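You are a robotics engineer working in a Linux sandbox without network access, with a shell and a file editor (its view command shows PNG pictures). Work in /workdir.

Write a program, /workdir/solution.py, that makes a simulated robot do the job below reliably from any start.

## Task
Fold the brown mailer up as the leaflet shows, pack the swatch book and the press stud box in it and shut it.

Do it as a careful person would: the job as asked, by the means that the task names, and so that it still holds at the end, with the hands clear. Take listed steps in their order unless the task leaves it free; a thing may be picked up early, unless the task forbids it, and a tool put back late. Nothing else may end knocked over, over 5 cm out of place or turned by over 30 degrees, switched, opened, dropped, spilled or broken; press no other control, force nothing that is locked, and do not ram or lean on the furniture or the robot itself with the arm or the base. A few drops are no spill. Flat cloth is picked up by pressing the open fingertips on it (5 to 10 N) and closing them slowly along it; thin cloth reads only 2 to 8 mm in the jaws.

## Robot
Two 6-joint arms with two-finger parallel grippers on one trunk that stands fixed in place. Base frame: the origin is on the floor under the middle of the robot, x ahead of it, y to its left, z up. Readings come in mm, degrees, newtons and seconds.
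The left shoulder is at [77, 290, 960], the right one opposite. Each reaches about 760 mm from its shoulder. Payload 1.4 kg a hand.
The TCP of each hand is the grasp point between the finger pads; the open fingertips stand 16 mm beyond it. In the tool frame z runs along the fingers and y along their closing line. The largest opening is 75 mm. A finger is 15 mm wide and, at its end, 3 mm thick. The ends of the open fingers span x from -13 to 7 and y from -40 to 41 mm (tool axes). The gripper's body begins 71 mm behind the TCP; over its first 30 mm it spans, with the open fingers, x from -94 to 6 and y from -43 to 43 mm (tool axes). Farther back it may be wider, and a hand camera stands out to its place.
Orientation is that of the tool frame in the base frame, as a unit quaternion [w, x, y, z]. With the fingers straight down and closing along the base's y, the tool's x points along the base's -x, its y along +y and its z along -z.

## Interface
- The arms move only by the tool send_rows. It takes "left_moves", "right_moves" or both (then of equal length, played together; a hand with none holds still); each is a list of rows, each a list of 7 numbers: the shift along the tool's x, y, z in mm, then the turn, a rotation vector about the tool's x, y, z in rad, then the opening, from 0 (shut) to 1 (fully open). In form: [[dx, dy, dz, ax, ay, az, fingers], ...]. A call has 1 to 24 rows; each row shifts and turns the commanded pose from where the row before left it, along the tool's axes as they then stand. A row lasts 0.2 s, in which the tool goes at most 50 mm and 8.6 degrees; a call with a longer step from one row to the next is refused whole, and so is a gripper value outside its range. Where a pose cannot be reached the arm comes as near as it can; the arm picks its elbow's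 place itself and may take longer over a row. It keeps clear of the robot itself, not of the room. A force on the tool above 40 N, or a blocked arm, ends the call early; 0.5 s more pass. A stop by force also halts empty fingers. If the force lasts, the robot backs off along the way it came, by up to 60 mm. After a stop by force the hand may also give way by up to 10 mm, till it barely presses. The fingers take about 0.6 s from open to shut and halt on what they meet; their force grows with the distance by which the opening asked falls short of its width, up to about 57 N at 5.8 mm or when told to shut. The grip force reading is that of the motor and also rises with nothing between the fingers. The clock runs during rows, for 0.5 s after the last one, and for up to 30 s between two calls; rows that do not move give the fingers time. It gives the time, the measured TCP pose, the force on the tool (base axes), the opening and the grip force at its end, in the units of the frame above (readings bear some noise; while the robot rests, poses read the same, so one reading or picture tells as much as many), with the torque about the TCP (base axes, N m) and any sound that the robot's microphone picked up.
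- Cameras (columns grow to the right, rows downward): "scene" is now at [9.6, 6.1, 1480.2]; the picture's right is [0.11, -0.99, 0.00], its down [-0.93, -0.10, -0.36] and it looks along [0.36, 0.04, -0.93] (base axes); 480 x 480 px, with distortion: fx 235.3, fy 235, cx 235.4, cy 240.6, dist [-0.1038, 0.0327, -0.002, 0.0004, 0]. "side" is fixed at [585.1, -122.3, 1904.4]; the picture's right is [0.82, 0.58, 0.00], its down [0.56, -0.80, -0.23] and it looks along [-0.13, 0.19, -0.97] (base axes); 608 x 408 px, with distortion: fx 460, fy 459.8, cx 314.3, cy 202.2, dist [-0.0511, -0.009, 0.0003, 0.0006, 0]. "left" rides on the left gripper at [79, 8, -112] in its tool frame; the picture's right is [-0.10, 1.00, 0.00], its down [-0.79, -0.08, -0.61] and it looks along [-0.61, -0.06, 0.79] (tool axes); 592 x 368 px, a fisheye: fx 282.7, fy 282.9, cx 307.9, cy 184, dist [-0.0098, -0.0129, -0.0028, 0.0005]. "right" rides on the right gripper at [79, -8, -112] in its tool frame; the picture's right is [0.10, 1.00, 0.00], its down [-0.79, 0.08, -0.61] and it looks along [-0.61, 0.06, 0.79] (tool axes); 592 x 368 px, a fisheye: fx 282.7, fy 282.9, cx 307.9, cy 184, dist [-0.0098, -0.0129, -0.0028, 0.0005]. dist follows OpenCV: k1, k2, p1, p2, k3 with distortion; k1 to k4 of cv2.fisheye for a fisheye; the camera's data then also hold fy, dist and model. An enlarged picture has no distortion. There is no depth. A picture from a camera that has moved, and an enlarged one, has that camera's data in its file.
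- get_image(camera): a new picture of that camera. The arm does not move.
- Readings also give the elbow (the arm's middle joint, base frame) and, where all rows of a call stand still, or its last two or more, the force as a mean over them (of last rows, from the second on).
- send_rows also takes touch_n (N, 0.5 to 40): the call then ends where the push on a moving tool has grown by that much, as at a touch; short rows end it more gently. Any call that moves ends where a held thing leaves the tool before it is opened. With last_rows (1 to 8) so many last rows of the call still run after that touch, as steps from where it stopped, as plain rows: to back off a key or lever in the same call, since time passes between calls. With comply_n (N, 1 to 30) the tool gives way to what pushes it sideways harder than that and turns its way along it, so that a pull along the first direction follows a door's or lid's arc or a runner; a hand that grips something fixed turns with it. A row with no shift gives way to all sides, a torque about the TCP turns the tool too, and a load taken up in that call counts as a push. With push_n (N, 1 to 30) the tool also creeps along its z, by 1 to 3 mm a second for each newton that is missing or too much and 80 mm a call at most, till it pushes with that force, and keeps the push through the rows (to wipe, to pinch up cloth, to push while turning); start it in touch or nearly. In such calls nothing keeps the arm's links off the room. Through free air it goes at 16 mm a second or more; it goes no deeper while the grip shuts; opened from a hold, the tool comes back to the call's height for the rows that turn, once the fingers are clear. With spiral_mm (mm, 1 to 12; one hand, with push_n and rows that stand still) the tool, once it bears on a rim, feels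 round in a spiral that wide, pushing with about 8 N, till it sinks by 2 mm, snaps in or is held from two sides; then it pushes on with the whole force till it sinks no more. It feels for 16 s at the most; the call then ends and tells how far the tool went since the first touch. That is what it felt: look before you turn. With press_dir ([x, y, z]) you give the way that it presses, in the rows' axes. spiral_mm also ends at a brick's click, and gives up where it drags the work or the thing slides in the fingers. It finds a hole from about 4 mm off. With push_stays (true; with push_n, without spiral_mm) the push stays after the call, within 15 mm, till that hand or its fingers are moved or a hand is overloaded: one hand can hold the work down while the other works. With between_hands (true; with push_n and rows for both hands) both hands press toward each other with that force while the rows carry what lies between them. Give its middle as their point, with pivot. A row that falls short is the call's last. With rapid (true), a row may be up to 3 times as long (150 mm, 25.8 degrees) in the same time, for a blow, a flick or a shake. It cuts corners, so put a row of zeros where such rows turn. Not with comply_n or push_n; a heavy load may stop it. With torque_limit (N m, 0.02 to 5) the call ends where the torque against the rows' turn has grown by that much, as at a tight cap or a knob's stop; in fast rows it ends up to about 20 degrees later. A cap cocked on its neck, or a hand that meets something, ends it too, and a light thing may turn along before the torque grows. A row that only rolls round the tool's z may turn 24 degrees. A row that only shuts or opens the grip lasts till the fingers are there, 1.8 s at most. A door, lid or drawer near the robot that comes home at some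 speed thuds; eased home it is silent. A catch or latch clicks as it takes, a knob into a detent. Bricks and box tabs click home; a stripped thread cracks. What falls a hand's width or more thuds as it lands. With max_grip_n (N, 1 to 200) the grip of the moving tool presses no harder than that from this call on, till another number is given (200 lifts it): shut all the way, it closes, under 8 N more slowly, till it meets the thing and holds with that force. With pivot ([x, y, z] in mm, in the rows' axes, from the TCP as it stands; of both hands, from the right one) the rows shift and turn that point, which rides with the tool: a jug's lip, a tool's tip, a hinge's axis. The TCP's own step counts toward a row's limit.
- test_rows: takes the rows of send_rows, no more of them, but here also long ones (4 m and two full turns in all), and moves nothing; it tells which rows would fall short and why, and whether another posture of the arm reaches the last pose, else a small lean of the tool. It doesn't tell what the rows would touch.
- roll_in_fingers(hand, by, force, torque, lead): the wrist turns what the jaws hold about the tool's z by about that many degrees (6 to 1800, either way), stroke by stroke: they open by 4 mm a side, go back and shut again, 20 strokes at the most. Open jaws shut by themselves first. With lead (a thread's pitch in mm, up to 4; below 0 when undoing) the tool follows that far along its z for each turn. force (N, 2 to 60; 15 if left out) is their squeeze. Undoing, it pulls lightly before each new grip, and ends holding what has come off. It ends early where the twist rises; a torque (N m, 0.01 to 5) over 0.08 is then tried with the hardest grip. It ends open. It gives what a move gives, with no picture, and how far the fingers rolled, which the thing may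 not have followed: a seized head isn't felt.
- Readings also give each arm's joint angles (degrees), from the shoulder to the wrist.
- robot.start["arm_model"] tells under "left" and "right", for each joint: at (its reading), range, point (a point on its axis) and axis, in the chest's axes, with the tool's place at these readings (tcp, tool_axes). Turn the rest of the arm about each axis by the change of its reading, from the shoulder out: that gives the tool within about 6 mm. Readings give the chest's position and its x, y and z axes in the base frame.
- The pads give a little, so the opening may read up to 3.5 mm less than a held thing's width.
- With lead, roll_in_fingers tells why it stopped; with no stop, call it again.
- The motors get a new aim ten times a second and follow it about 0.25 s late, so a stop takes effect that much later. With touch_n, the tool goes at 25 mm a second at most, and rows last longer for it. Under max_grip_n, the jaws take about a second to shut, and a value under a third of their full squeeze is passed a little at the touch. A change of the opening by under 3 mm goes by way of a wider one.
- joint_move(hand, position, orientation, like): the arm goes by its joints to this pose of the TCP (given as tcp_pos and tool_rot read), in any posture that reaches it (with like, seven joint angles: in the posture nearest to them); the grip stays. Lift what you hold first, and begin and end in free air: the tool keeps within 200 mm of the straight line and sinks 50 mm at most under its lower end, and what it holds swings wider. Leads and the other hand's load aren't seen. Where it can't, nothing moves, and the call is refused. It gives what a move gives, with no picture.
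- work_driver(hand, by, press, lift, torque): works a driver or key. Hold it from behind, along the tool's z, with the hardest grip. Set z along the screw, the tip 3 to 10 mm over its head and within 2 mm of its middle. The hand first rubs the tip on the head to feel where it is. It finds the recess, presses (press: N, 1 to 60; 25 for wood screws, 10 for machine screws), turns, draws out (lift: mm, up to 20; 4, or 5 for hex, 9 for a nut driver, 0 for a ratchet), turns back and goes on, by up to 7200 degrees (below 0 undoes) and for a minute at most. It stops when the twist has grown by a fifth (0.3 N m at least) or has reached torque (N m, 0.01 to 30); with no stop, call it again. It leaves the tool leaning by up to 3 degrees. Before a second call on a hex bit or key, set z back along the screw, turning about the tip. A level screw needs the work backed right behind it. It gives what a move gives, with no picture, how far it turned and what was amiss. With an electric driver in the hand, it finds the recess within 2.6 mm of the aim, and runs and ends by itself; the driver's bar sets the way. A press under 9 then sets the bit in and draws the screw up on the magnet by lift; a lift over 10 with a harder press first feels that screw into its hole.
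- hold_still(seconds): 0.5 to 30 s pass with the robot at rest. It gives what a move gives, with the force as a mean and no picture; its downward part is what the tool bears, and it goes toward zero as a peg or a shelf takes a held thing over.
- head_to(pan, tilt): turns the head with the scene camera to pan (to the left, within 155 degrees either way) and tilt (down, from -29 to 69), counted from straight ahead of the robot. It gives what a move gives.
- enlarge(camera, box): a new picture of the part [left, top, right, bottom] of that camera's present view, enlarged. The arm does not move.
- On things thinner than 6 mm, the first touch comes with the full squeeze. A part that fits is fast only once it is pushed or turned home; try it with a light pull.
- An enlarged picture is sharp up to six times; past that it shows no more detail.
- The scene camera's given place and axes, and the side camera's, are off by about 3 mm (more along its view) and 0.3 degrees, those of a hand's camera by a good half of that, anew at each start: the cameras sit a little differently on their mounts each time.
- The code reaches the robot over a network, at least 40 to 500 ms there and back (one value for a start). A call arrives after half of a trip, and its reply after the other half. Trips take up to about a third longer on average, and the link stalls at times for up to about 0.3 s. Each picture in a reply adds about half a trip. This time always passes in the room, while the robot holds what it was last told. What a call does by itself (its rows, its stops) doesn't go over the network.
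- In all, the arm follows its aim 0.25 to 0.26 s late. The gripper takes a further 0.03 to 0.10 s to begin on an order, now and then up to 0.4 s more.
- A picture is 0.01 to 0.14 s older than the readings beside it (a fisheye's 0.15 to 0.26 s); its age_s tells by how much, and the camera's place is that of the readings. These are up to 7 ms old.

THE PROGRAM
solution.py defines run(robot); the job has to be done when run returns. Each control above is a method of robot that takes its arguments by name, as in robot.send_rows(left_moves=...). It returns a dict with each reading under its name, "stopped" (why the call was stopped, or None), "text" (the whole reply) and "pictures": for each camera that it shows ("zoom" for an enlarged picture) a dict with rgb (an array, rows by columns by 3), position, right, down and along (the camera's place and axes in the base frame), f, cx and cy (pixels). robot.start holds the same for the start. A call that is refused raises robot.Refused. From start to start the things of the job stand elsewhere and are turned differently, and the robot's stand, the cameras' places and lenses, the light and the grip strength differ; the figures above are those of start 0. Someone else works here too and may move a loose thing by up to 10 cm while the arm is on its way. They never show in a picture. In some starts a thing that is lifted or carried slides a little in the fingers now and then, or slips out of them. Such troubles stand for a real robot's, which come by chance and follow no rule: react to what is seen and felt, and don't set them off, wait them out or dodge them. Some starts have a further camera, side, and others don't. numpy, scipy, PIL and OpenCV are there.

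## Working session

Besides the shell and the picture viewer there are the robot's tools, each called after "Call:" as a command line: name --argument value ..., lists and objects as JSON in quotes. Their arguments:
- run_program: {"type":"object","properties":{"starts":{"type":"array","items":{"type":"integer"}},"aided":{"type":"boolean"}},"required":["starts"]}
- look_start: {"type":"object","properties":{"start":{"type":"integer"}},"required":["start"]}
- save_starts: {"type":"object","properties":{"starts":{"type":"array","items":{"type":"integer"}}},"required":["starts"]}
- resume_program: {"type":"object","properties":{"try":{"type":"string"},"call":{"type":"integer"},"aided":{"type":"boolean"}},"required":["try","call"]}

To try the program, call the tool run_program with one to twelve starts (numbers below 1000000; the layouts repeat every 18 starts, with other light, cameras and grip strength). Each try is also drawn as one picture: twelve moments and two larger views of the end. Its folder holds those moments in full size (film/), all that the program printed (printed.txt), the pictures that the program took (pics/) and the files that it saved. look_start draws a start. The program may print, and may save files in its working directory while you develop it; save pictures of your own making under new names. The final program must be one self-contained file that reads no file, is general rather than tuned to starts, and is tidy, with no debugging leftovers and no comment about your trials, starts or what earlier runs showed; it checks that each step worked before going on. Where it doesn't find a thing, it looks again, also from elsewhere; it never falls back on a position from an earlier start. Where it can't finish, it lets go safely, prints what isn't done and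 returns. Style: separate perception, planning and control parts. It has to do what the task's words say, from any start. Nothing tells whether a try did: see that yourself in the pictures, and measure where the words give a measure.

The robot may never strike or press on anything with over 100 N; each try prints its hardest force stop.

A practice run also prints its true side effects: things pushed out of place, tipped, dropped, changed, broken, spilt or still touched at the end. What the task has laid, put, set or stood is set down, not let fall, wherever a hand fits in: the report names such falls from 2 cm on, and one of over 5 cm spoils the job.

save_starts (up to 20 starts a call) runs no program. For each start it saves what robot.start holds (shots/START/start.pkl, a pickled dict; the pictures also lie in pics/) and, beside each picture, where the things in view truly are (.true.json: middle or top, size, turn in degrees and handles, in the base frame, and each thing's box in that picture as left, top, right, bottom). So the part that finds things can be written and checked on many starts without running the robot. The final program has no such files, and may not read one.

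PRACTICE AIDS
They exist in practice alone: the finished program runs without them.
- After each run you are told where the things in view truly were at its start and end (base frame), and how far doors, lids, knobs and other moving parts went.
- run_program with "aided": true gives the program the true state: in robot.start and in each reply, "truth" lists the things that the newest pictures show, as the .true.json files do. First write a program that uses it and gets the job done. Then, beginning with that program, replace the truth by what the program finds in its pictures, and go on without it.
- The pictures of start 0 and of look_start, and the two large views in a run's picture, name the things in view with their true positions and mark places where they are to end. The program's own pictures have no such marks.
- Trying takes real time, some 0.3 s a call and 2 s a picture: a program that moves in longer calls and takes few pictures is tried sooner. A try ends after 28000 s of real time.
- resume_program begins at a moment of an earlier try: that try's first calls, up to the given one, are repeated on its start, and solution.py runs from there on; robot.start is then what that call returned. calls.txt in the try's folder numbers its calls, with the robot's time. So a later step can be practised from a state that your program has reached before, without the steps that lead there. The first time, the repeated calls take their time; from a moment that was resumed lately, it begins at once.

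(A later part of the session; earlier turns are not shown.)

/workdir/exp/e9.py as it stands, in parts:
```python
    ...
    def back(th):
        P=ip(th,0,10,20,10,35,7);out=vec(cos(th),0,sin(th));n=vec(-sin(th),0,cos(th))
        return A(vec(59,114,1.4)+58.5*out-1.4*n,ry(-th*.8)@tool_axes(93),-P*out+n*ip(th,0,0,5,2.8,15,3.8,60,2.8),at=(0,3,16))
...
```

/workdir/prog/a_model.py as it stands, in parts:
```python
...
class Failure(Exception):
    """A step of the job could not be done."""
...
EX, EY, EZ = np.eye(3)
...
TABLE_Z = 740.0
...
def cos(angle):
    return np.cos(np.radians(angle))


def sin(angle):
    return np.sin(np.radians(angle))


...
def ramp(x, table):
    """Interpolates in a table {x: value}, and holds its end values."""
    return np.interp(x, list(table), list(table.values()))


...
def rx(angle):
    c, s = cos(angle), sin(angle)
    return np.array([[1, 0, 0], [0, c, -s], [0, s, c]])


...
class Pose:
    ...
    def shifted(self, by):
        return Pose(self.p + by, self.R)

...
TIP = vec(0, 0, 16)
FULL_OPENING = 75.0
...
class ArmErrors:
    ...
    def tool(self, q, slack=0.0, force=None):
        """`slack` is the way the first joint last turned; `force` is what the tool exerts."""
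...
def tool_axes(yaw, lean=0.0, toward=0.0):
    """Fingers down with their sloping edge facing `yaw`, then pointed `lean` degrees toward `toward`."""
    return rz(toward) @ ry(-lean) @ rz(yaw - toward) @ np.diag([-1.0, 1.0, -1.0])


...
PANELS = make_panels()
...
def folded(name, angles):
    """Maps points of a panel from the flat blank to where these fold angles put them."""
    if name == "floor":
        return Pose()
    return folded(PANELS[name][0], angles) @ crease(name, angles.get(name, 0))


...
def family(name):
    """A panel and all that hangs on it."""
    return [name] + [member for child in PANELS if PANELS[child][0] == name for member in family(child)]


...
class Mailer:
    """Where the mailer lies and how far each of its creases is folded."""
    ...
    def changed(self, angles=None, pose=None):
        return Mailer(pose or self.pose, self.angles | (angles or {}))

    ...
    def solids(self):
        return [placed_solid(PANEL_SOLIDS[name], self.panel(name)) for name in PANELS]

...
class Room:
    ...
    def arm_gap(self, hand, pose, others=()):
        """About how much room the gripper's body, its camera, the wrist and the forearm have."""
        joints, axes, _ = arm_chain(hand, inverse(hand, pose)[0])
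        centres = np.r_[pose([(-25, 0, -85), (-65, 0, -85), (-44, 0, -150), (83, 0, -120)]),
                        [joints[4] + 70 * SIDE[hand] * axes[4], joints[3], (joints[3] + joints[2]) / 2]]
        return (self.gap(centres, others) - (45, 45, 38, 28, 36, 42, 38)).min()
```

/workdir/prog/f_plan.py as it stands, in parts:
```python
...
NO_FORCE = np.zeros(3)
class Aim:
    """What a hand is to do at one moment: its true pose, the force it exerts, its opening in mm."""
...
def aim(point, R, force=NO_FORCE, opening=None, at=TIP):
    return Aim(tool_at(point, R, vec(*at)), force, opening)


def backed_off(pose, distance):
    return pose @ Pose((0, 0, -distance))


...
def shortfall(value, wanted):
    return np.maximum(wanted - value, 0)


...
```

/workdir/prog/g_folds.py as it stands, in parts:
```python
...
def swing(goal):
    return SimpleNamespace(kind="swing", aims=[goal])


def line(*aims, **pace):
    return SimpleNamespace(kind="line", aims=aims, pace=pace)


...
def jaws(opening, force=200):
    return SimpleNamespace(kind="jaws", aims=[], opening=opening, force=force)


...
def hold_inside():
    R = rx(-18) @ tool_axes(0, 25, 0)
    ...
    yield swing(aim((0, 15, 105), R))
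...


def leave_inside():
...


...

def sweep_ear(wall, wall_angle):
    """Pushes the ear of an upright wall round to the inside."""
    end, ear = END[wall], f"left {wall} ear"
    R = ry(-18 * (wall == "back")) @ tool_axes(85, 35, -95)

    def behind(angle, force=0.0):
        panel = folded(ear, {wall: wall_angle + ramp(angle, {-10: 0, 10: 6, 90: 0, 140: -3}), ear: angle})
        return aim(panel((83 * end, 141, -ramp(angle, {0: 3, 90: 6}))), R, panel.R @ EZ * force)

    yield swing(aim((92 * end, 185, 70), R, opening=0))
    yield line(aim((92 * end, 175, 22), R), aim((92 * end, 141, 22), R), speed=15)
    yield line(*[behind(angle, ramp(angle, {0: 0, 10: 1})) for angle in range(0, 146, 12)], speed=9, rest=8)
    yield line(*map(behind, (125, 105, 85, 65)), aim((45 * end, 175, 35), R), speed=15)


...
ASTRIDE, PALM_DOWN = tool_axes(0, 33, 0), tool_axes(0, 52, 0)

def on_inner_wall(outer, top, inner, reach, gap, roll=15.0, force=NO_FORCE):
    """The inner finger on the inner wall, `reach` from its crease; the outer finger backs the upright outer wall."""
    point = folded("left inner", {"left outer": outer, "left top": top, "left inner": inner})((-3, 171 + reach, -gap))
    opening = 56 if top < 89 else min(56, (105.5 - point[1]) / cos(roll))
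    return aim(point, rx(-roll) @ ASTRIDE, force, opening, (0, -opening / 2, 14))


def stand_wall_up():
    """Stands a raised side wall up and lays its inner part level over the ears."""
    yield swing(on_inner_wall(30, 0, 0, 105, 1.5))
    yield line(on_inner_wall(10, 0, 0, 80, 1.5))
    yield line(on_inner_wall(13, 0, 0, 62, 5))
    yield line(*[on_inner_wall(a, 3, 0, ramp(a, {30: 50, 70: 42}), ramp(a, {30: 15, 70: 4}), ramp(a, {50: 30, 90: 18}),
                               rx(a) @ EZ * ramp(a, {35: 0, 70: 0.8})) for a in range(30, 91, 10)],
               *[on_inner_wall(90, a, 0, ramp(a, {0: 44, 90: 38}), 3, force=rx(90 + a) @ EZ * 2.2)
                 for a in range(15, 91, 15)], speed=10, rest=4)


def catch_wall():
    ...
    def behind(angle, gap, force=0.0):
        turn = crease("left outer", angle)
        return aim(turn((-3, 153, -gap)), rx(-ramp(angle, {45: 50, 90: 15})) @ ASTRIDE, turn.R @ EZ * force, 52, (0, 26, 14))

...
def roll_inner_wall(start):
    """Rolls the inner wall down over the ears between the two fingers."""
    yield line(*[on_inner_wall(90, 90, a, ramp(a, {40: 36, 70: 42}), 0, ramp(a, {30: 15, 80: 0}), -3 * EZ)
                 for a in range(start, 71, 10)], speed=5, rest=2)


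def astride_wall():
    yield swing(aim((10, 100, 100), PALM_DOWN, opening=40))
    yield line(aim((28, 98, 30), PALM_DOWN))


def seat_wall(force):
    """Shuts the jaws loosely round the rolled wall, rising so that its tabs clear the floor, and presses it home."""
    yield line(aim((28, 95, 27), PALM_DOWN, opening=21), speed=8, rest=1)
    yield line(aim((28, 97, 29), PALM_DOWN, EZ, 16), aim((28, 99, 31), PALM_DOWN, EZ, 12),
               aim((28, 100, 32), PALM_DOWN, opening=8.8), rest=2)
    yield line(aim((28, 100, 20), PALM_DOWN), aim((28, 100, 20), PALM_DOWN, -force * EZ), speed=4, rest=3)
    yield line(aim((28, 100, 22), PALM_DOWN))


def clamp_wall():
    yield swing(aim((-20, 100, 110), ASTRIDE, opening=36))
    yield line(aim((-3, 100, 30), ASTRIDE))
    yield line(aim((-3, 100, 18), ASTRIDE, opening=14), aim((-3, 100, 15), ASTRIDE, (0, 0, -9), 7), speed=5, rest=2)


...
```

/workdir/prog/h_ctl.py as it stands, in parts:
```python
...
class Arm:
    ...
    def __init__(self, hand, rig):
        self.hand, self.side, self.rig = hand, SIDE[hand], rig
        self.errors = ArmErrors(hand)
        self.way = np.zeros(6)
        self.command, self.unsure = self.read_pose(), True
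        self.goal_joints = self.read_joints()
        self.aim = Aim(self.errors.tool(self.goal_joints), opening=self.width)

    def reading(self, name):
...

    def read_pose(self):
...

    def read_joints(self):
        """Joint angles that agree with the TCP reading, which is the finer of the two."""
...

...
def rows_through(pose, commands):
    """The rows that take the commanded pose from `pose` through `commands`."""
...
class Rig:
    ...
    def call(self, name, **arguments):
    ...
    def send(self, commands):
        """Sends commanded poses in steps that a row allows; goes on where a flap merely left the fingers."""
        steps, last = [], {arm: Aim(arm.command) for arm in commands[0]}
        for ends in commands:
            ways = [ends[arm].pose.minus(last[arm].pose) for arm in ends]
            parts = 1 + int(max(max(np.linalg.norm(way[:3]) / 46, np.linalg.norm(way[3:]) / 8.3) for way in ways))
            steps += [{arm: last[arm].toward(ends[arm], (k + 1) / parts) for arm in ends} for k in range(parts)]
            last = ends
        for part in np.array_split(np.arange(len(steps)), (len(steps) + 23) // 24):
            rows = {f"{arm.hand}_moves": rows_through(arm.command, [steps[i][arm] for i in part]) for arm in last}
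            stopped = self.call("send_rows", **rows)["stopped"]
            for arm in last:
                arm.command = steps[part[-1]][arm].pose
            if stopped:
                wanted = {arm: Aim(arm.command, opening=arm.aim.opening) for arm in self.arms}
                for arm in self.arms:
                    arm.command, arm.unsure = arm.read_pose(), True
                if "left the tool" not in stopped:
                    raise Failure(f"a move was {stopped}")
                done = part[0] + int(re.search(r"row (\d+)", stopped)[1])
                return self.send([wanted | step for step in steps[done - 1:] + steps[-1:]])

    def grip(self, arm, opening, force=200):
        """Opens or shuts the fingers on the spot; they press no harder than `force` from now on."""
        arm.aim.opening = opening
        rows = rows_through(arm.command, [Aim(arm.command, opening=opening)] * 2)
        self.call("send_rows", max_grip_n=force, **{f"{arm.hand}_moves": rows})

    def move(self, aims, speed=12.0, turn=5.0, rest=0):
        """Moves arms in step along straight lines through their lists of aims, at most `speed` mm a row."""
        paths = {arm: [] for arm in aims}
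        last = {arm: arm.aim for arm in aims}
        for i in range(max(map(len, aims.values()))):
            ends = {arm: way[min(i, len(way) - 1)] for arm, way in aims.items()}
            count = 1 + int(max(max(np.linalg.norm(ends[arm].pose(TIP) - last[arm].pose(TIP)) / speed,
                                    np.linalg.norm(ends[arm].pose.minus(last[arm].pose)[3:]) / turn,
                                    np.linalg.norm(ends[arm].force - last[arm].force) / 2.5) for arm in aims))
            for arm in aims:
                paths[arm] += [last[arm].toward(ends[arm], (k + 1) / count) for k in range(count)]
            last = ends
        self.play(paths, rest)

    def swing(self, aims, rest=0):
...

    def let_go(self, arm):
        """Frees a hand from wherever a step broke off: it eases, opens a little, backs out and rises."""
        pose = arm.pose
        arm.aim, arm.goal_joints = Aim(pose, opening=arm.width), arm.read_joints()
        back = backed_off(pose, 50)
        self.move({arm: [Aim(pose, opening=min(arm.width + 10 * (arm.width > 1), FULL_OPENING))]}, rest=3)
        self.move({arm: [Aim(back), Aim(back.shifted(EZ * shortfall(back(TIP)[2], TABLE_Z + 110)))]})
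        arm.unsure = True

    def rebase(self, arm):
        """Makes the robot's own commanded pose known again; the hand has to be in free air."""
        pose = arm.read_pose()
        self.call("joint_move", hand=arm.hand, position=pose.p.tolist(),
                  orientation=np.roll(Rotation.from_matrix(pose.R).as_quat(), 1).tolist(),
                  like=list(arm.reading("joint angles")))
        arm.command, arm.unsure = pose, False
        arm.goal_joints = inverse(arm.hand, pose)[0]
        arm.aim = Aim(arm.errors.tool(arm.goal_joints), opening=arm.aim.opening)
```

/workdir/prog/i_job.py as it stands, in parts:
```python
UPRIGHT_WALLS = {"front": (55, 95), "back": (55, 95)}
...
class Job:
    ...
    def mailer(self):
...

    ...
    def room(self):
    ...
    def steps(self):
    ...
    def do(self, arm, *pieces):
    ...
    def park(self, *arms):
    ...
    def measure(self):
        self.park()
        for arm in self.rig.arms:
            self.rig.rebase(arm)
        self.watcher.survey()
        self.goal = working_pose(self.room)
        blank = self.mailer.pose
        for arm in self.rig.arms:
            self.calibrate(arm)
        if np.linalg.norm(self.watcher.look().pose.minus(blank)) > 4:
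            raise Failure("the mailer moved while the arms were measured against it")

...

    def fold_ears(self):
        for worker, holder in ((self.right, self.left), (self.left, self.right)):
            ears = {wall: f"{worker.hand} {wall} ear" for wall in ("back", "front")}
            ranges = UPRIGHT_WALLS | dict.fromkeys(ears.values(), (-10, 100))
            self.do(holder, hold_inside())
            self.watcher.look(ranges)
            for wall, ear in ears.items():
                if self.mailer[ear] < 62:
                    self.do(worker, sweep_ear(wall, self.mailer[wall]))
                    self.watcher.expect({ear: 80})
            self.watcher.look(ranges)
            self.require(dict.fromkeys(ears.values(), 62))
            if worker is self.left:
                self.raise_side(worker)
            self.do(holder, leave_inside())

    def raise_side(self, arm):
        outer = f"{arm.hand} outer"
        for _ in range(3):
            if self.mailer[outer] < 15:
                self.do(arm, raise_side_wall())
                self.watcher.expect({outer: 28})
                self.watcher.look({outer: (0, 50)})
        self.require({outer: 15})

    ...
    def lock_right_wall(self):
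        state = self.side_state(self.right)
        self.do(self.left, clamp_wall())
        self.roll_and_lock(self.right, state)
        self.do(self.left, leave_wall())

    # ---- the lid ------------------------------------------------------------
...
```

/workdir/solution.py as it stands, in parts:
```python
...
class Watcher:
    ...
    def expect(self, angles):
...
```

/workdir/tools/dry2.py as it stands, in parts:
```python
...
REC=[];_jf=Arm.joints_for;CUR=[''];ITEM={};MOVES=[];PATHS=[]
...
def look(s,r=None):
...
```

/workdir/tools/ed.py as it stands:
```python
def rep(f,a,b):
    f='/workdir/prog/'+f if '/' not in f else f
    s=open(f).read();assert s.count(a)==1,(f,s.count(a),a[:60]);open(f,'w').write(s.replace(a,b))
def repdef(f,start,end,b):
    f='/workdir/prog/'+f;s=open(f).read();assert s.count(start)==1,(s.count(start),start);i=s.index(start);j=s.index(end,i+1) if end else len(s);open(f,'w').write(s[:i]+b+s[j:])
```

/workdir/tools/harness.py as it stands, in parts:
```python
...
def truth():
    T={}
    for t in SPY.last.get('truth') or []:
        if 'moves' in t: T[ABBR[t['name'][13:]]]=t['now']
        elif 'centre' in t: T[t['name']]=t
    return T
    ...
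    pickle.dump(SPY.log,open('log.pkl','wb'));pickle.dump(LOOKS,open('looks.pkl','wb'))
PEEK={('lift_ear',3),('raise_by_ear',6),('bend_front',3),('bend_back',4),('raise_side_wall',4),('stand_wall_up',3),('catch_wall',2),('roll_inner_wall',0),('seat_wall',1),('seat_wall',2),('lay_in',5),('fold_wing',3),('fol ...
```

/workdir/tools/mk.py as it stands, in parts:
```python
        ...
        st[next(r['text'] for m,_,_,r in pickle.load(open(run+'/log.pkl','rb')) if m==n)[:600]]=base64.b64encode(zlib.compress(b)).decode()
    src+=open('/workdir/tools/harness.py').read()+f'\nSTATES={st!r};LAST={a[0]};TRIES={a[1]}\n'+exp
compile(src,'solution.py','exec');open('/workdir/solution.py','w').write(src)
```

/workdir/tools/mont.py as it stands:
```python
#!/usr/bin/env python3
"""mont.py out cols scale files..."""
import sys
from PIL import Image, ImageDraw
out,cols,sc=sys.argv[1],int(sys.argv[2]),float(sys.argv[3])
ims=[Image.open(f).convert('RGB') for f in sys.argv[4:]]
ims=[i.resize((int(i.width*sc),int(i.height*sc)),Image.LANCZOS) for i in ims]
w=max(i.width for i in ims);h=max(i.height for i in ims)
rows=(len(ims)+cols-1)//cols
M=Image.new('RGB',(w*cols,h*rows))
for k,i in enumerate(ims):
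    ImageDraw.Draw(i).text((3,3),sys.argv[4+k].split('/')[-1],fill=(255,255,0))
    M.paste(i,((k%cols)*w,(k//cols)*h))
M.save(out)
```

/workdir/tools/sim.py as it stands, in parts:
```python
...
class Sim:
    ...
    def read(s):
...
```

```bash
cd /workdir; cat runs/047_start31/out.txt | cut -c1-170; grep -E "roll_inner|seat_wall|raise_side_wall[ ]?[234]" runs/047_start31/det.txt | cut -c1-150 | head -30;  python3 tools/mont.py pics/m.png 3 0.8 $(ls runs/047_start31/pk_*raise*.jpg | head -3)
```

```text
[204] 407,7,7 [-1. -4.  1.] 0.92 Lo=28
[205] 407,7,7 [-1. -4.  1.] 0.92 F=72 B=72
[210] 408,7,7 [-0. -4.  1.] 0.94 F=86 B=83
[212] 408,7,7 [-0. -4. -0.] 0.94 F=89 B=86
  # 221 stopped in row 4 (left hand): the held thing left the tool; the commanded pose is now the measured one
  # 231 stopped in row 7 (left hand): the held thing left the tool; the commanded pose is now the measured one
  # 232 heard: click, click
[240] 416,11,4 [ 1. -6. -1.] 0.75 Lo=87 Rfe=78(61) Rbe=73(60)
== CK 5 lock the left side wal call 243 t 601.6
[244] 414,12,5 [-1. -5. -0.] 0.73 Rfe=77(61) Rbe=73(59) Ro=1
[255] 415,12,5 [-1. -4. -0.] 0.75 Rbe=73(59) Ro=5(-0) Rt=-0(19)
[263] 416,12,5 [-0. -4. -0.] 0.73 Rbe=73(59) Ro=5(-0) Rt=-0(19)
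[271] 416,12,5 [-0. -4. -0.] 0.72 Rbe=73(59) Ro=5(-0) Rt=-0(19)
!! FAIL 271 the right outer panel stands at 5 degrees
[282] 416,12,5 [-0. -4. -0.] 0.78 Rfe=74(62) Ro=5 Rt=0(19)
[293] 416,14,4 [-0. -4.  0.] 0.72 Rbe=73(60) Ro=6(-0) Rt=0(19)
[301] 416,14,4 [ 0. -4.  0.] 0.74 Rfe=74(62) Ro=5(-0) Rt=0(19)
[309] 416,15,5 [-1. -4.  1.] 0.71 Rbe=74(60) Ro=5(-0) Rt=-0(19)
!! FAIL 309 the right outer panel stands at 5 degrees
!! GAVE UP lock the right side wall the right outer panel stands at 5 degrees
219 l roll_inner_wall 0 line tip [-2. 93. 19.] err [ 0.  0. -2.] F [ 0.1 -0.5 -2.8] w 25.1
    roll_inner_wall0 F=89 B=86 Lfe=90 Lbe=89 Lo=89 Lt=97 Li=64 Rfe=81 Rbe=77
222 l seat_wall 0 line tip [20. 97. 22.] err [-8.  2. -5.] F [ 2.2 -0.6 -2.4] w 21.4
223 l seat_wall 1 line tip [ 20. 100.  27.] err [-8. -0. -5.] F [0.2 1.3 1.7] w 9.4
    seat_wall1 F=88 B=87 Lfe=90 Lbe=90 Lo=90 Lt=72 Li=108 Rfe=70 Rbe=70
225 l seat_wall 2 line tip [ 24. 100.  28.] err [-4. -0.  8.] F [  3.1  -2.7 -20.4] w 9.4
    seat_wall2 F=88 B=87 Lfe=90 Lbe=90 Lo=90 Lt=72 Li=108 Rfe=70 Rbe=70
227 l seat_wall 3 line tip [ 19. 103.  22.] err [-9.  3.  0.] F [ 5.7 -3.2 -6.8] w 9.4
228 l seat_wall 0 line tip [25. 96. 28.] err [-3.  1.  1.] F [ 1.5 -0.8  0.2] w 21.4
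229 l seat_wall 1 line tip [ 24. 101.  30.] err [-4.  1. -2.] F [0.3 0.2 0.7] w 9.4
    seat_wall1 F=88 Lfe=90 Lbe=90 Lo=90 Lt=73 Li=107 Rfe=69 Rbe=68
232 l seat_wall 2 line tip [ 22. 102.  20.] err [-6.  2. -0.] F [  0.2  -0.9 -14.7] w 9.5
    seat_wall2 F=91 Lfe=90 Lbe=90 Lo=90 Lt=84 Li=96 Rfe=61 Rbe=60
234 l seat_wall 3 line tip [ 19. 104.  17.] err [-9.  4. -5.] F [0.  0.2 0.9] w 9.5
250 r raise_side_wall 2 line tip [  -0. -248.    2.] err [-2. -1.  0.] F [ 0.9  4.  -2.4] w 59.9
251 r raise_side_wall 3 line tip [  -2. -231.    8.] err [-2.  0.  1.] F [ 0.3  0.5 -0.8] w 60.1
252 r raise_side_wall 4 line tip [  -0. -145.  101.] err [-0.  1.  3.] F [-1.3  0.3  0.2] w 60.1
    raise_side_wall4 F=89 Lfe=90 Lbe=90 Lo=90 Lt=85 Li=95 Rfe=62 Rbe=59 Rt=19
258 r raise_side_wall 2 line tip [   0. -245.    2.] err [-2.  2.  0.] F [ 0.3  3.4 -2.9] w 59.9
259 r raise_side_wall 3 line tip [  -1. -227.   11.] err [-1.  5.  4.] F [ 1.4 -0.9 -0.9] w 60.1
260 r raise_side_wall 4 line tip [   2. -143.  102.] err [2. 3. 3.] F [-1.   0.3  0.5] w 60.1
    raise_side_wall4 F=89 Lfe=90 Lbe=90 Lo=90 Lt=86 Li=95 Rfe=62 Rbe=59 Rt=19
266 r raise_side_wall 2 line tip [  -1. -246.    1.] err [-3.  1. -0.] F [ 0.8  3.6 -2.2] w 59.9
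267 r raise_side_wall 3 line tip [  -0. -227.   11.] err [-0.  5.  4.] F [0.7 0.7 0.1] w 60.1
268 r raise_side_wall 4 line tip [  -2. -144.  104.] err [-2.  3.  5.] F [-1.4  0.4  0.1] w 60.1
    raise_side_wall4 F=89 Lfe=90 Lbe=90 Lo=90 Lt=86 Li=94 Rfe=62 Rbe=59 Rt=19
288 r raise_side_wall 2 line tip [  -0. -245.    2.] err [-2.  2.  1.] F [ 0.4  3.3 -1.5] w 59.7
289 r raise_side_wall 3 line tip [  -1. -227.   12.] err [-1.  4.  5.] F [ 0.7 -0.4  0.4] w 59.7
290 r raise_side_wall 4 line tip [  -1. -143.  103.] err [-1.  3.  5.] F [-0.8  0.3  0.3] w 59.7
    raise_side_wall4 F=89 Lfe=90 Lbe=90 Lo=90 Lt=86 Li=94 Rfe=62 Rbe=60 Rt=19
```

View /workdir/pics/m.png

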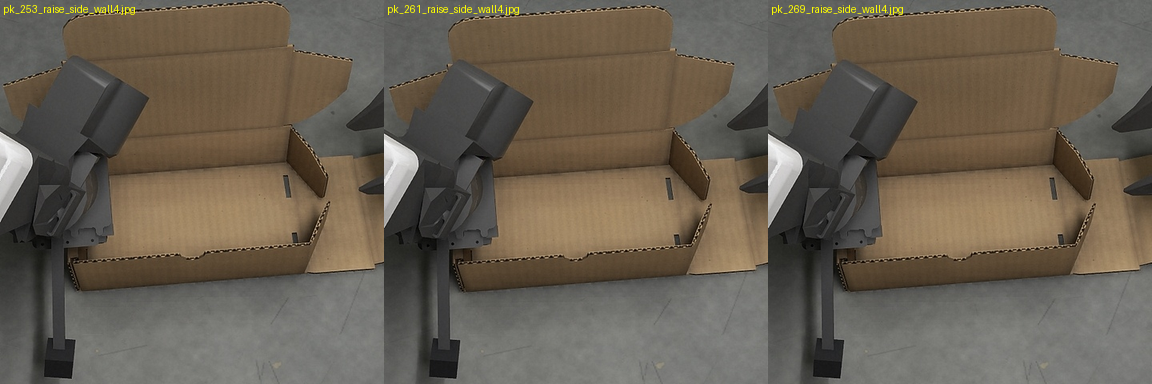

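```bash
cd /workdir && cat > tools/tab.py <<'E'
import sys,pickle,glob,numpy as np
def tab(T,h):
    try: o,t,i=(np.radians(T[f'brown mailer {h} {p}']) for p in('outer wall','wall top','inner wall'))
    except KeyError: return None
    return np.degrees([o,t,i]).round(1),round(103.3+61*np.cos(o)+6.7*np.cos(o+t)+62.4*np.cos(o+t+i),1),round(1.45+61*np.sin(o)+6.7*np.sin(o+t)+62.4*np.sin(o+t+i),1)
if __name__=='__main__':
  for g in sys.argv[1:]:
   for run in sorted(glob.glob('/workdir/runs/'+g)):
    last={};w={}
    for n,name,k,r in pickle.load(open(run+'/log.pkl','rb')):
        if 'left_width' in r: w=r
        if r.get('heard'): print(n,r['heard'])
        T={t['name']:t.get('now') for t in r.get('truth') or []}
        for h in('left','right'):
            x=tab(T,h) if r.get('pictures') else None
            if x and x[0][2]>40 and last.get(h)!=x[1:]: print(run[-11:],n,h[0],*x,'w',w[h+'_width'],w[h+'_grip_force'],'Fz',w[h+'_contact_force'][2],'F,B',T.get('brown mailer front wall'),T.get('brown mailer back wall'));last[h]=x[1:]
E
python3 tools/tab.py '03[4578]_*' 046_start31 046_start27 047* 2>&1 | cut -c1-120 | head -70
```

```text
034_start13 189 l [89.1 97.9 62.8] 76.1 3.1 w 24.6 0.8 Fz 1.3 F,B 88.5 86.4
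192 click, click
034_start13 193 l [89.8 82.9 97.5] 97.1 0.9 w 9.0 16.1 Fz 9.2 F,B 89.1 86.0
035_start13 211 l [90.3 83.7 96.7] 97.1 0.8 w 9.0 16.3 Fz 11.7 F,B 87.2 None
035_start13 221 r [89.9 91.3 69.9] 76.5 3.3 w 24.4 1.1 Fz 2.1 F,B 87.1 84.5
035_start13 225 r [ 90.   69.9 110.1] 97.0 2.4 w 9.0 12.2 Fz 5.7 F,B 86.6 84.5
035_start13 235 l [89.5 83.7 95.5] 95.8 0.9 w 36.0 0.1 Fz -0.7 F,B None None
035_start13 235 r [ 89.8  69.5 108.9] 95.3 2.4 w 40.0 0.1 Fz -0.3 F,B None None
037_start13 240 r [ 90.   69.7 110.4] 97.1 2.4 w 8.8 18.6 Fz 0.7 F,B 86.6 84.5
037_start13 242 r [ 90.3  75.5 104.7] 97.0 1.7 w 9.0 18.5 Fz 18.1 F,B 86.6 84.5
037_start13 247 r [ 90.   76.4 103.8] 97.0 1.6 w 8.6 45.5 Fz 0.7 F,B 86.6 84.5
248 click, click
037_start13 249 r [89.6 81.4 98.9] 97.0 1.1 w 9.2 10.9 Fz 13.2 F,B 86.6 84.5
037_start13 255 l [89.5 83.8 95.5] 95.9 0.8 w 36.0 0.0 Fz 0.5 F,B None None
037_start13 255 r [89.6 80.8 98.4] 95.8 1.2 w 36.2 0.0 Fz -0.1 F,B None None
038_start13 240 r [ 89.9  70.1 109.9] 97.0 2.3 w 9.2 5.9 Fz 2.7 F,B 86.6 84.5
038_start13 242 r [ 89.7  77.6 102.7] 97.1 1.5 w 9.2 7.1 Fz 6.4 F,B 86.6 84.5
243 click, click
038_start13 244 r [ 89.8  80.2 100.1] 97.0 1.2 w 9.2 6.8 Fz 14.3 F,B 86.6 84.5
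038_start13 246 r [ 89.8  80.4 100. ] 97.1 1.2 w 9.2 6.7 Fz 18.1 F,B 86.6 84.5
038_start13 252 l [89.5 83.8 95.5] 95.9 0.8 w 36.0 0.1 Fz -0.7 F,B None None
038_start13 252 r [89.6 80.  99.2] 95.8 1.3 w 36.2 0.0 Fz -0.4 F,B None None
046_start31 221 l [89.1 97.9 62.8] 76.1 3.1 w 25.0 1.2 Fz 3.2 F,B 89.0 86.2
046_start31 223 l [ 89.8  74.9 105.3] 97.1 1.8 w 8.8 30.1 Fz 9.2 F,B 89.1 86.4
231 click, click
046_start31 240 l [89.5 89.2 90.1] 95.8 0.2 w 36.4 0.1 Fz 0.9 F,B None None
046_start31 249 l [90.3 90.  90.5] 97.2 0.0 w 8.8 32.3 Fz 15.2 F,B 87.1 None
046_start31 251 l [89.6 90.  90.5] 97.1 0.1 w 8.8 32.8 Fz 16.2 F,B 87.1 84.7
046_start31 257 l [89.8 90.  90.4] 97.0 0.1 w 8.8 32.7 Fz 16.2 F,B 86.9 None
046_start31 259 l [89.9 90.1 90.4] 97.1 0.1 w 8.8 32.0 Fz 15.8 F,B 86.9 None
046_start31 259 r [89.8 94.3 66.3] 75.9 3.2 w 24.4 1.2 Fz 3.1 F,B 86.9 None
046_start31 261 r [ 90.   68.9 111.1] 97.0 2.5 w 8.8 22.0 Fz 10.3 F,B 86.3 None
046_start31 265 l [90.  90.1 90.3] 97.0 0.0 w 8.8 32.3 Fz 14.8 F,B 86.2 85.0
046_start31 266 l [90.  90.2 90.3] 97.1 0.0 w 8.8 32.3 Fz 14.8 F,B 86.2 85.0
046_start31 278 l [89.5 88.9 90.4] 95.8 0.2 w 0.0 41.9 Fz 0.5 F,B None None
046_start31 278 r [50.3 53.  61.1] 80.6 71.7 w 0.0 41.1 Fz 0.8 F,B None None
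046_start31 289 l [89.8 89.3 91.2] 97.1 0.2 w 8.8 35.0 Fz 14.8 F,B 86.2 None
046_start31 289 r [51.1 62.9 55.1] 77.6 66.8 w 48.4 0.0 Fz 16.3 F,B 86.2 None
046_start31 291 l [90.  89.4 91.1] 97.1 0.1 w 9.0 35.3 Fz 12.7 F,B 86.8 None
046_start31 291 r [51.2 59.1 60. ] 77.7 65.8 w 26.8 12.8 Fz 26.6 F,B 86.8 None
046_start31 293 r [47.3 60.7 59.6] 81.7 66.1 w 14.2 40.0 Fz 32.1 F,B 87.3 None
046_start27 239 l [89.8 98.5 61.1] 74.9 3.1 w 24.5 2.5 Fz 5.1 F,B 87.3 86.6
046_start27 241 l [90.3 80.5 85.9] 82.0 2.8 w 18.4 50.5 Fz 18.4 F,B 87.3 86.5
250 click, click
046_start27 258 l [89.5 84.9 94.4] 95.9 0.7 w 36.5 0.0 Fz 0.0 F,B None None
046_start27 267 l [90.3 85.2 95.2] 97.1 0.6 w 9.1 14.6 Fz 14.2 F,B 86.7 None
046_start27 278 r [89.9 97.5 62.2] 75.0 3.1 w 24.7 1.6 Fz 3.6 F,B 86.4 None
046_start27 280 r [90.  79.3 88.3] 83.3 2.7 w 17.7 48.2 Fz 16.7 F,B 86.4 None
046_start27 285 l [89.7 85.4 95.1] 97.2 0.6 w 9.1 14.7 Fz 13.8 F,B 86.3 85.7
046_start27 285 r [50.7 55.2 55.1] 81.1 75.4 w 37.8 0.0 Fz -0.5 F,B 86.3 85.7
046_start27 298 l [89.5 84.9 94.4] 95.9 0.7 w 0.0 44.6 Fz -0.8 F,B None None
046_start27 307 l [89.9 85.  95.4] 97.1 0.6 w 9.1 17.9 Fz 13.4 F,B 86.3 None
046_start27 307 r [52.4 65.1 52.8] 75.9 66.2 w 48.5 0.2 Fz 17.8 F,B 86.3 None
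047_start31 220 l [89.  97.2 63.8] 76.4 3.1 w 25.1 4.6 Fz 1.4 F,B 89.0 86.0
047_start31 224 l [ 89.9  71.7 108.4] 97.0 2.2 w 9.4 18.5 Fz -1.7 F,B 87.6 87.4
047_start31 226 l [ 90.2  72.3 107.8] 97.0 2.1 w 9.4 18.0 Fz 20.2 F,B 87.5 87.3
232 click, click
047_start31 233 l [90.4 84.1 96.3] 97.1 0.7 w 9.5 5.4 Fz 15.1 F,B 91.2 None
047_start31 244 l [89.6 83.9 95.4] 95.9 0.8 w 38.5 0.1 Fz 0.3 F,B None None
047_start31 253 l [89.6 85.2 95.3] 97.2 0.7 w 8.8 32.3 Fz 14.9 F,B 88.8 None
047_start31 261 l [89.8 85.6 94.8] 97.1 0.6 w 8.8 33.0 Fz 15.6 F,B 88.8 None
047_start31 269 l [89.9 86.  94.5] 97.2 0.5 w 8.8 32.7 Fz 14.2 F,B 88.8 None
047_start31 282 l [89.5 85.3 94. ] 95.9 0.7 w 0.0 41.1 Fz -1.6 F,B None None
047_start31 291 l [90.  86.3 94.2] 97.2 0.5 w 8.8 35.3 Fz 14.0 F,B 88.7 None
047_start31 299 l [90.  86.6 93.9] 97.2 0.4 w 8.8 35.3 Fz 13.7 F,B 88.7 None
```

```bash
cd /workdir && cat > tools/ang.py <<'E'
import sys,pickle,glob
ABBR={'front wall':'F','back wall':'B','lid':'lid','tuck flap':'tuck'}
for _n in('left','right'):
    for _a,_b in(('front ear','fe'),('back ear','be'),('outer wall','o'),('wall top','t'),('inner wall','i'),('lid wing','w')): ABBR[_n+' '+_a]=_n[0].upper()+_b
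g,a,b,*keys=sys.argv[1:]
for run in sorted(glob.glob('/workdir/runs/'+g)):
    for n,name,k,r in pickle.load(open(run+'/log.pkl','rb')):
        T={ABBR[t['name'][13:]]:t['now'] for t in r.get('truth') or [] if 'moves' in t}
        if int(a)<=n<=int(b) and r.get('pictures'): print(n,*[f'{k}={T[k]:.0f}' for k in keys if k in T],end=' | ')
    print()
E
python3 tools/ang.py 046_start31 200 252 F B Rfe Rbe Lo Lbe; python3 tools/ang.py 046_start28 243 298 F B Rfe Rbe Lo Lbe; python3 tools/ang.py 046_start27 220 270 F B Rfe Rbe Lo Lbe; cat tools/dry2.py | head -60; sed -n '/^class Room/,$p' prog/a_model.py
```

```text
201 F=72 B=72 Rfe=78 Rbe=74 Lo=30 Lbe=76 | 204 Rfe=78 Rbe=74 Lo=30 Lbe=76 | 209 F=88 B=81 Rfe=78 Rbe=74 Lo=28 | 211 F=89 B=84 Rfe=79 Rbe=75 Lo=26 | 213 F=89 B=86 Rfe=81 Rbe=77 Lo=22 | 219 F=89 Rfe=83 Rbe=79 Lo=90 Lbe=90 | 221 F=89 B=86 Rfe=84 Rbe=79 Lo=89 Lbe=89 | 223 F=89 B=86 Rfe=84 Rbe=80 Lo=90 Lbe=90 | 227 F=89 B=86 Rfe=84 Rbe=80 Lo=90 | 240 Rfe=78 Rbe=74 Lo=90 Lbe=90 | 249 F=87 Rfe=86 Rbe=85 Lo=90 Lbe=90 | 251 F=87 B=85 Lo=90 Lbe=90 | 
221 F=73 B=73 Rfe=78 Rbe=76 Lo=29 Lbe=76 | 224 Rfe=78 Rbe=76 Lo=29 Lbe=76 | 229 F=84 B=84 Rfe=81 Rbe=78 Lo=29 | 231 F=87 B=87 Rfe=83 Rbe=80 Lo=24 | 237 F=87 Rfe=86 Rbe=84 Lo=90 Lbe=90 | 239 F=87 B=87 Rfe=87 Rbe=84 Lo=90 Lbe=90 | 241 F=87 B=86 Rfe=87 Rbe=85 Lo=90 Lbe=90 | 245 F=87 B=87 Rfe=87 Rbe=85 Lo=90 | 258 Rfe=78 Rbe=76 Lo=90 Lbe=90 | 267 F=87 Rfe=86 Rbe=86 Lo=90 Lbe=90 | 269 F=87 B=86 Rbe=76 Lo=90 Lbe=90 | 
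exec(open('/workdir/tools/plib.py').read())
LAY={0:((331,342,61),(516,-269,105),(440,-5,-18),(250,-410),(612,254,2)),1:((398,350,32),(481,-319,-173),(400,24,-9),(246,-410),(560,306,12)),2:((391,497,119),(476,-161,99),(415,211,21),(302,-308),(676,338,2)),
3:((296,306,-159),(456,-359,-36),(408,-2,-16),(204,-454),(544,358,7)),4:((392,331,174),(499,-304,-152),(392,17,12),(204,-454),(528,274,-5)),5:((532,516,62),(630,-116,72),(456,117,-7),(354,-316),(738,344,2)),
6:((408,424,2),(271,-205,159),(328,57,14),(204,-358),(532,302,-2)),7:((429,239,146),(459,-430,-15),(479,-136,32),(302,-514),(592,106,5)),8:((357,505,-29),(373,-166,-59),(332,136,-10),(202,-306),(500,354,-7)),
9:((353,396,-120),(409,-326,104),(299,81,-13),(202,-410),(496,206,-2)),10:((303,355,80),(442,-241,157),(390,-3,149),(202,-466),(584,194,5)),11:((454,479,60),(447,-227,63),(420,137,-18),(302,-354),(612,266,-5)),
12:((291,213,153),(392,-276,-4),(460,-30,-45),(204,-414),(580,230,7)),13:((355,390,65),(308,-296,6),(373,2,9),(204,-410),(532,300,-2)),14:((392,325,-17),(594,-284,61),(449,0,-30),(294,-458),(668,250,0)),
15:((387,491,-84),(477,-104,98),(317,162,10),(204,-306),(524,322,10)),16:((366,463,-75),(308,-236,83),(442,-33,72),(204,-414),(568,242,5)),17:((352,316,-63),(365,-264,26),(436,-67,49),(204,-414),(524,298,0))}
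class Fake:
    Refused=KeyError
    def __init__(s):
        s.start={'text':'','stopped':None,'heard':'click, click'}
        for h in SIDE:
            p=tool_at((270,390*SIDE[h],940),tool_axes(0));s.start.update({h+'_tcp_pos':p.p,h+'_tool_rot':[0,0,1,0],h+'_joint angles':np.insert(inverse(h,p)[0],2,0),h+'_width':60,h+'_contact_force':[0,0,0]})
    def __getattr__(s,n): return lambda **k:s.start
REC=[];_jf=Arm.joints_for;CUR=[''];ITEM={};MOVES=[];PATHS=[]
def jf(s,a):
    try: q=_jf(s,a);m=s.errors.joints(a.pose,a.force)[1];e=np.linalg.norm(s.errors.tool(q,force=a.force).minus(a.pose)[3:])
    except Failure: q,m=s.errors.joints(a.pose);e=99
    REC.append((s.hand[0]+':'+CUR[0],s.errors.tool(q),e,s.hand));return q
Arm.joints_for=jf;T=[0]
def send(s,c): s.clicks=2;T[0]+=.2*len(c)+.9*((len(c)+23)//24)
Rig.send=send;Arm.tip=property(lambda s:s.aim.pose(TIP));Rig.rebase=lambda s,a:0;Rig.picture=lambda *a:0
_pf=Rig.perform
def pf(s,a,f,st): o=CUR[0];CUR[0]=getattr(st,'__name__',o);_pf(s,a,f,st);CUR[0]=o
Rig.perform=pf
def look(s,r=None):
    if r and 'left outer' in r and s.mailer['left outer']<50: s.expect(dict(front=72,back=72))
    return s.mailer
Watcher.look=look;Watcher.locate=lambda s,i:ITEM[i];Watcher.locate_by_hand=lambda s,a,i,n:ITEM[i];H=[0]
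def holds(s,i): H[0]+=1;return H[0]%2==0
Watcher.holds=holds
def fit_arm_errors(h,shots,b): NS.append(len(shots));return ArmErrors(h),len(shots)
_ca=Job.carry
def carry(s,a,i,p,g,q): _ca(s,a,i,p,g,q);ITEM[i]=q;VIA.append((i,q));MOVES.append(f"{i.name[0]}{a.hand[0]}:{np.degrees(np.arccos(-g.R[2,2])):.0f}")
Job.carry=carry;VIA=[]
_dr=Job.drag
def drag(s,p): PATHS.extend(p);_dr(s,p)
Job.drag=drag;NS=[]
def go(n):
    b,st,m,c,l=LAY[n];ITEM.update({BOOK:on_table(*b),STUD_BOX:on_table(*st)});[x.clear() for x in(REC,MOVES,PATHS,NS,VIA)];T[0]=0;t0=time.time()
    def survey(s): s.mailer=Mailer(on_table(*m));s.room=Room(vec(*c),on_table(*l))
    Watcher.survey=survey;job=Job(Fake())
    for name,step in job.steps():
        CUR[0]=name.split()[0]
        try: step()
        except Failure as f: print('FAIL',name,f);break
    E={};G={}
    for k,p,e,h in REC:
        E[k]=max(E.get(k,0),round(e));G[k]=min(G.get(k,99),round(job.room.arm_gap(h,p)))
    print(n,job.goal.p[:2],NS,*MOVES,'ease',{k:v for k,v in E.items() if v>2},'gap',{k:v for k,v in G.items() if v<8},'slide',[round(job.room.gap(p(flat(OUTLINE))).min()) for p in PATHS[:1]],round(min([99]+[job.room.gap(p(flat(OUTLINE))).min() for p in PATHS])),round(T[0]),round(time.time()-t0))
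    im=np.full((250,400,3),255,np.uint8);px=lambda P:np.int32(np.c_[(620-P[:,1])/3,(880-P[:,0])/3]);dr=lambda P,c:cv2.polylines(im,[px(P)],True,c)
    for p in PATHS[::3]: dr(p(flat(OUTLINE)),(200,200,200))
    for z in LOW_HAND_ZONES: dr(job.goal(z),(180,255,180))
    dr(on_table(*m)(flat(OUTLINE)),(0,150,255));dr(job.goal(flat(OUTLINE)),(0,0,0));dr(flat(c+vec((0,0),(0,1),(1,1),(1,0))*TABLE_SIZE),(0,0,0));dr(on_table(*l)(flat([(0,0),(193,0),(193,420),(0,420)])),(255,0,255))
    for i,p in((BOOK,b),(STUD_BOX,st)): dr(on_table(*p)(i.corners[:12]),(0,0,255));dr(ITEM[i](i.corners[:12]),(255,0,0))
    for i,q in VIA: dr(q(i.corners[:12]),(255,0,0))
    cv2.putText(im,str(n),(3,20),0,.6,(0,0,0));return im
if __name__=='__main__':
    I=[go(int(n)) for n in sys.argv[1:] or LAY];I+=[I[0]*0]*(-len(I)%4);cv2.imwrite('/workdir/pics/m.png',cv2.resize(np.vstack([np.hstack(I[k:k+4]) for k in range(0,len(I),4)]),None,fx=.8,fy=.8,interpolation=3))
class Room:
    """What stands fixed: the table, given by its near right corner, the leaflet stand and the arms' plate."""

    def __init__(self, corner, leaflet):
        self.corner = corner
        self.solids = [solid(ARM_PLATE)] + ([placed_solid(solid(LEAFLET), leaflet)] if leaflet else [])

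    def gap(self, points, others=()):
        """About how far each point is from the nearest solid."""
        planes = np.array(self.solids + list(others))
        return (planes[..., :3] @ points.T + planes[..., 3:]).max(1).min(0)

    def arm_gap(self, hand, pose, others=()):
        """About how much room the gripper's body, its camera, the wrist and the forearm have."""
        joints, axes, _ = arm_chain(hand, inverse(hand, pose)[0])
        centres = np.r_[pose([(-25, 0, -85), (-65, 0, -85), (-44, 0, -150), (83, 0, -120)]),
                        [joints[4] + 70 * SIDE[hand] * axes[4], joints[3], (joints[3] + joints[2]) / 2]]
        return (self.gap(centres, others) - (45, 45, 38, 28, 36, 42, 38)).min()Traceback (most recent call last):
  File "/workdir/tools/ang.py", line 8, in <module>
    T={ABBR[t['name'][13:]]:t['now'] for t in r.get('truth') or [] if 'moves' in t}
       ~~~~^^^^^^^^^^^^^^^^
KeyError: ' trigger'
```

```bash
cd /workdir && sed -i "s/for t in r.get('truth') or \[\] if 'moves' in t}/for t in r.get('truth') or [] if 'moves' in t and t['name'][13:] in ABBR}/" tools/ang.py && sed -i "s/if 'moves' in t: T\[ABBR/if t['name'][13:] in ABBR and 'moves' in t: T[ABBR/" tools/harness.py && tail -3 runs/046_start28/out.txt | cut -c1-200; cat > /tmp/p.py <<'E'
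exec(open('/workdir/tools/ed.py').read())
repdef('h_ctl.py','''            rows = {f"{arm.hand}_moves"''','    def grip(','''            rows = {f"{arm.hand}_moves": rows_through(arm.command, [steps[i][arm] for i in part]) for arm in last}
            resting = {arm: arm.read_pose() for arm in self.arms if arm not in last}
            stopped = self.call("send_rows", **rows)["stopped"]
            for arm in last:
                arm.command = steps[part[-1]][arm].pose
            if stopped:
                self.recover(stopped, resting)
                done = part[0] + int(re.search(r"row (\\d+)", stopped)[1])
                return self.send(steps[done - 1:] + steps[-1:])

    def recover(self, stopped, resting):
        """A stop leaves both arms commanded to where they were just then; this gives a resting arm its push back."""
        wanted = {arm: Aim(arm.command, opening=arm.aim.opening) for arm in resting}
        for arm in self.arms:
            arm.command, arm.unsure = resting.get(arm, arm.read_pose()), True
        if "left the tool" not in stopped:
            raise Failure(f"a move was {stopped}")
        if wanted:
            self.send([wanted] * 2)
        for arm in self.arms:
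            if arm not in resting:
                self.rebase(arm)

''')
rep('h_ctl.py','''known again; the hand has to be in free air."""''','''known again."""''')
repdef('g_folds.py','def on_inner_wall','def stand_wall_up','''def on_inner_wall(outer, top, inner, reach, gap, roll=15.0, force=NO_FORCE):
    """The inner finger on the inner wall, `reach` from its crease; the outer finger backs the upright outer wall."""
    point = folded("left inner", {"left outer": outer, "left top": top, "left inner": inner})((25, 171 + reach, -gap))
    opening = 56 if top < 89 else min(56, (105.5 - point[1]) / cos(roll))
    R = rx(-roll) @ tool_axes(0, ramp(outer, {30: 38, 70: 52}), 0)
    return aim(point, R, force, opening, (2, -opening / 2, 14))


''')
rep('g_folds.py','aim(turn((-3, 153, -gap)), rx(-ramp(angle, {45: 50, 90: 15})) @ ASTRIDE, turn.R @ EZ * force, 52, (0, 26, 14))','aim(turn((25, 153, -gap)), rx(-ramp(angle, {45: 50, 90: 15})) @ PALM_DOWN, turn.R @ EZ * force, 52, (2, 26, 14))')
rep('g_folds.py','ramp(a, {40: 36, 70: 42}), 0,','ramp(a, {40: 34, 70: 38}), 0,')
repdef('g_folds.py','def astride_wall','def clamp_wall','''def astride_wall():
    yield swing(aim((10, 100, 100), PALM_DOWN, opening=40))
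    yield line(aim((25, 98, 30), PALM_DOWN))


def seat_wall(force):
    """Shuts the jaws round the rolled wall, rising so that its tabs clear the floor; the palm then presses it home."""
    yield line(aim((25, 95, 28), PALM_DOWN, opening=21), rest=1)
    yield line(aim((25, 97, 30), PALM_DOWN, EZ, 16), aim((25, 99, 32), PALM_DOWN, EZ, 12),
               aim((25, 100, 33), PALM_DOWN, opening=8), rest=2)
    yield jaws(0, 5)
    yield line(aim((25, 100, 20), PALM_DOWN), aim((25, 100, 20), PALM_DOWN, -force * EZ), speed=4, rest=2)
    yield jaws(14)
    yield line(aim((25, 100, 22), PALM_DOWN))


''')
rep('/workdir/tools/harness.py',"('seat_wall',1),('seat_wall',2)","('seat_wall',1),('seat_wall',3),('seat_wall',4)")
rep('g_folds.py','def sweep_ear(wall, wall_angle):','def sweep_ear(wall, wall_angle, overbend):')
rep('g_folds.py','''ramp(angle, {0: 0, 10: 1})) for angle in range(0, 146, 12)], speed=9, rest=8)''','''ramp(angle, {0: 0, 10: 1, 144: 1, 156: 2})) for angle in range(0, overbend + 1, 12)],
               speed=9, rest=8)''')
repdef('i_job.py','    def fold_ears','    def raise_side','''    def fold_ears(self):
        for worker, holder in ((self.right, self.left), (self.left, self.right)):
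            self.do(holder, hold_inside())
            self.sweep_ears(worker, 62, 144)
            if worker is self.left:
                self.raise_side(worker)
            self.do(holder, leave_inside())

    def sweep_ears(self, arm, least, overbend):
        """Bends those ears on an arm's side inward that stand at less than `least` degrees."""
        ears = {wall: f"{arm.hand} {wall} ear" for wall in ("back", "front")}
        for _ in range(3):
            self.watcher.look(UPRIGHT_WALLS | dict.fromkeys(ears.values(), (-10, 100)))
            loose = [wall for wall, ear in ears.items() if self.mailer[ear] < least]
            if not loose:
                return
            for wall in loose:
                self.do(arm, sweep_ear(wall, self.mailer[wall], overbend))
                self.watcher.expect({ears[wall]: 80})
        raise Failure(f"the {arm.hand} ears do not stay in")

''')
rep('i_job.py','''        self.do(self.left, clamp_wall())
''','''        self.do(self.left, clamp_wall())
        if state == "unrolled" and self.mailer["right outer"] < 15:
            self.sweep_ears(self.right, 71, 156)
''')
rep('/workdir/tools/dry2.py','def look(s,r=None):\n','''def look(s,r=None,cases=None):
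    if cases and s.rig.clicks: k=list(r)[0];s.expect(cases[-1]|{k:90}) if s.mailer[k]>15 and s.mailer[k.split()[0]+' front ear']==90 else 0
''')
rep('/workdir/tools/dry2.py',"    print(n,job.goal","""    lid=Mailer(job.goal).changed(dict(back=86,lid=2));S=[b for nm,b in zip(PANELS,lid.solids()) if nm in family('lid')];L={}
    for k,p,e,h in REC:
        if k[2:] in('stand_wall_up','roll_inner_wall','seat_wall','clamp_wall','lay_in','catch_wall'): L[k]=min(L.get(k,99),round(job.room.arm_gap(h,p,S)))
    print(L)
    print(n,job.goal""")
E
python3 /tmp/p.py && python3 tools/dry2.py 13 9 5 2>&1 | cut -c1-420
```

```text
  # 337 stopped in row 2 (right hand): the force on the tool passed its limit at 40 N (the readings are from after the
!! FAIL 337 a move was stopped in row 2 (right hand): the force on the tool passed its limit at 40 N (the readings are from after the stop); the commanded pose is now the measured one
!! GAVE UP lock the right side wall a move was stopped in row 2 (right hand): the force on the tool passed its limit at 40 N (the readings are from after the stop); the commanded pose is now the measu
{'l:stand_wall_up': 33, 'l:roll_inner_wall': 32, 'l:clamp_wall': 10, 'r:stand_wall_up': 33, 'r:roll_inner_wall': 32, 'l:lay_in': 29, 'r:lay_in': 23}
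13 [402.   0.] [8, 8] sl:0 pr:0 ease {} gap {} slide [110] 73 665 4
{'l:stand_wall_up': 33, 'l:roll_inner_wall': 32, 'l:clamp_wall': 11, 'r:stand_wall_up': 33, 'r:roll_inner_wall': 32, 'l:lay_in': 27, 'r:lay_in': 19}
9 [398.  -6.] [7, 7] sl:0 pr:0 ease {} gap {'l:hold_for': 0} slide [22] 22 665 3
{'l:stand_wall_up': 33, 'l:roll_inner_wall': 32, 'l:clamp_wall': 14, 'r:stand_wall_up': 33, 'r:roll_inner_wall': 32, 'l:lay_in': 21}
5 [418.   0.] [8, 7] sl:10 pr:45 pl:30 ease {'l:pack': 3} gap {} slide [101] 99 699 4
```

```bash
cd /workdir && cat > /tmp/p.py <<'E'
exec(open('/workdir/tools/ed.py').read())
rep('h_ctl.py','''        for arm in self.arms:
            if arm not in resting:
                self.rebase(arm)
''','''        for arm in self.arms:
            stopped = arm not in resting and self.rebase(arm)
            if stopped:
                return self.recover(stopped, resting)
''')
rep('h_ctl.py','''        for arm in aims:
            if arm.unsure:
                self.rebase(arm)
''','''        for arm in aims:
            if arm.unsure:
                self.rebase(arm)
                arm.aim_here()
''')
repdef('h_ctl.py','    def let_go',None,'''    def let_go(self, arm):
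        """Frees a hand from wherever a step broke off: it eases, opens a little, backs out and rises."""
        arm.aim_here()
        back = backed_off(arm.aim.pose, 50)
        self.move({arm: [arm.aim]})
        self.grip(arm, min(arm.width + 10 * (arm.width > 1), FULL_OPENING))
        self.move({arm: [Aim(back), Aim(back.shifted(EZ * shortfall(back(TIP)[2], TABLE_Z + 110)))]})

    def rebase(self, arm):
        """Makes the robot's own commanded pose known again; returns why that was stopped, if it was."""
        arm.command, arm.unsure = arm.read_pose(), False
        return self.call("joint_move", hand=arm.hand, position=arm.command.p.tolist(),
                         orientation=np.roll(Rotation.from_matrix(arm.command.R).as_quat(), 1).tolist(),
                         like=list(arm.reading("joint angles")))["stopped"]
''')
rep('h_ctl.py','''        self.goal_joints = self.read_joints()
        self.aim = Aim(self.errors.tool(self.goal_joints), opening=self.width)
''','''        self.aim_here()

    def aim_here(self):
        """Makes the pose that the tool has now its aim."""
        self.goal_joints = self.read_joints()
        self.aim = Aim(self.pose, opening=self.width)
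''')
rep('i_job.py','''        self.park()
        for arm in self.rig.arms:
            self.rig.rebase(arm)
''','''        self.park()
        for arm in self.rig.arms:
            self.rig.rebase(arm)
            arm.aim_here()
''')
E
python3 /tmp/p.py && python3 tools/dry2.py 13 2>&1 | cut -c1-220 && python3 tools/mk.py 10 2 046_start31:4
```

```text
{'l:stand_wall_up': 33, 'l:roll_inner_wall': 32, 'l:clamp_wall': 23, 'r:stand_wall_up': 33, 'r:roll_inner_wall': 32, 'l:lay_in': 29, 'r:lay_in': 23}
13 [402.   0.] [8, 8] sl:0 pr:0 ease {} gap {} slide [110] 73 694 4
resume 046_start31 call 203
```

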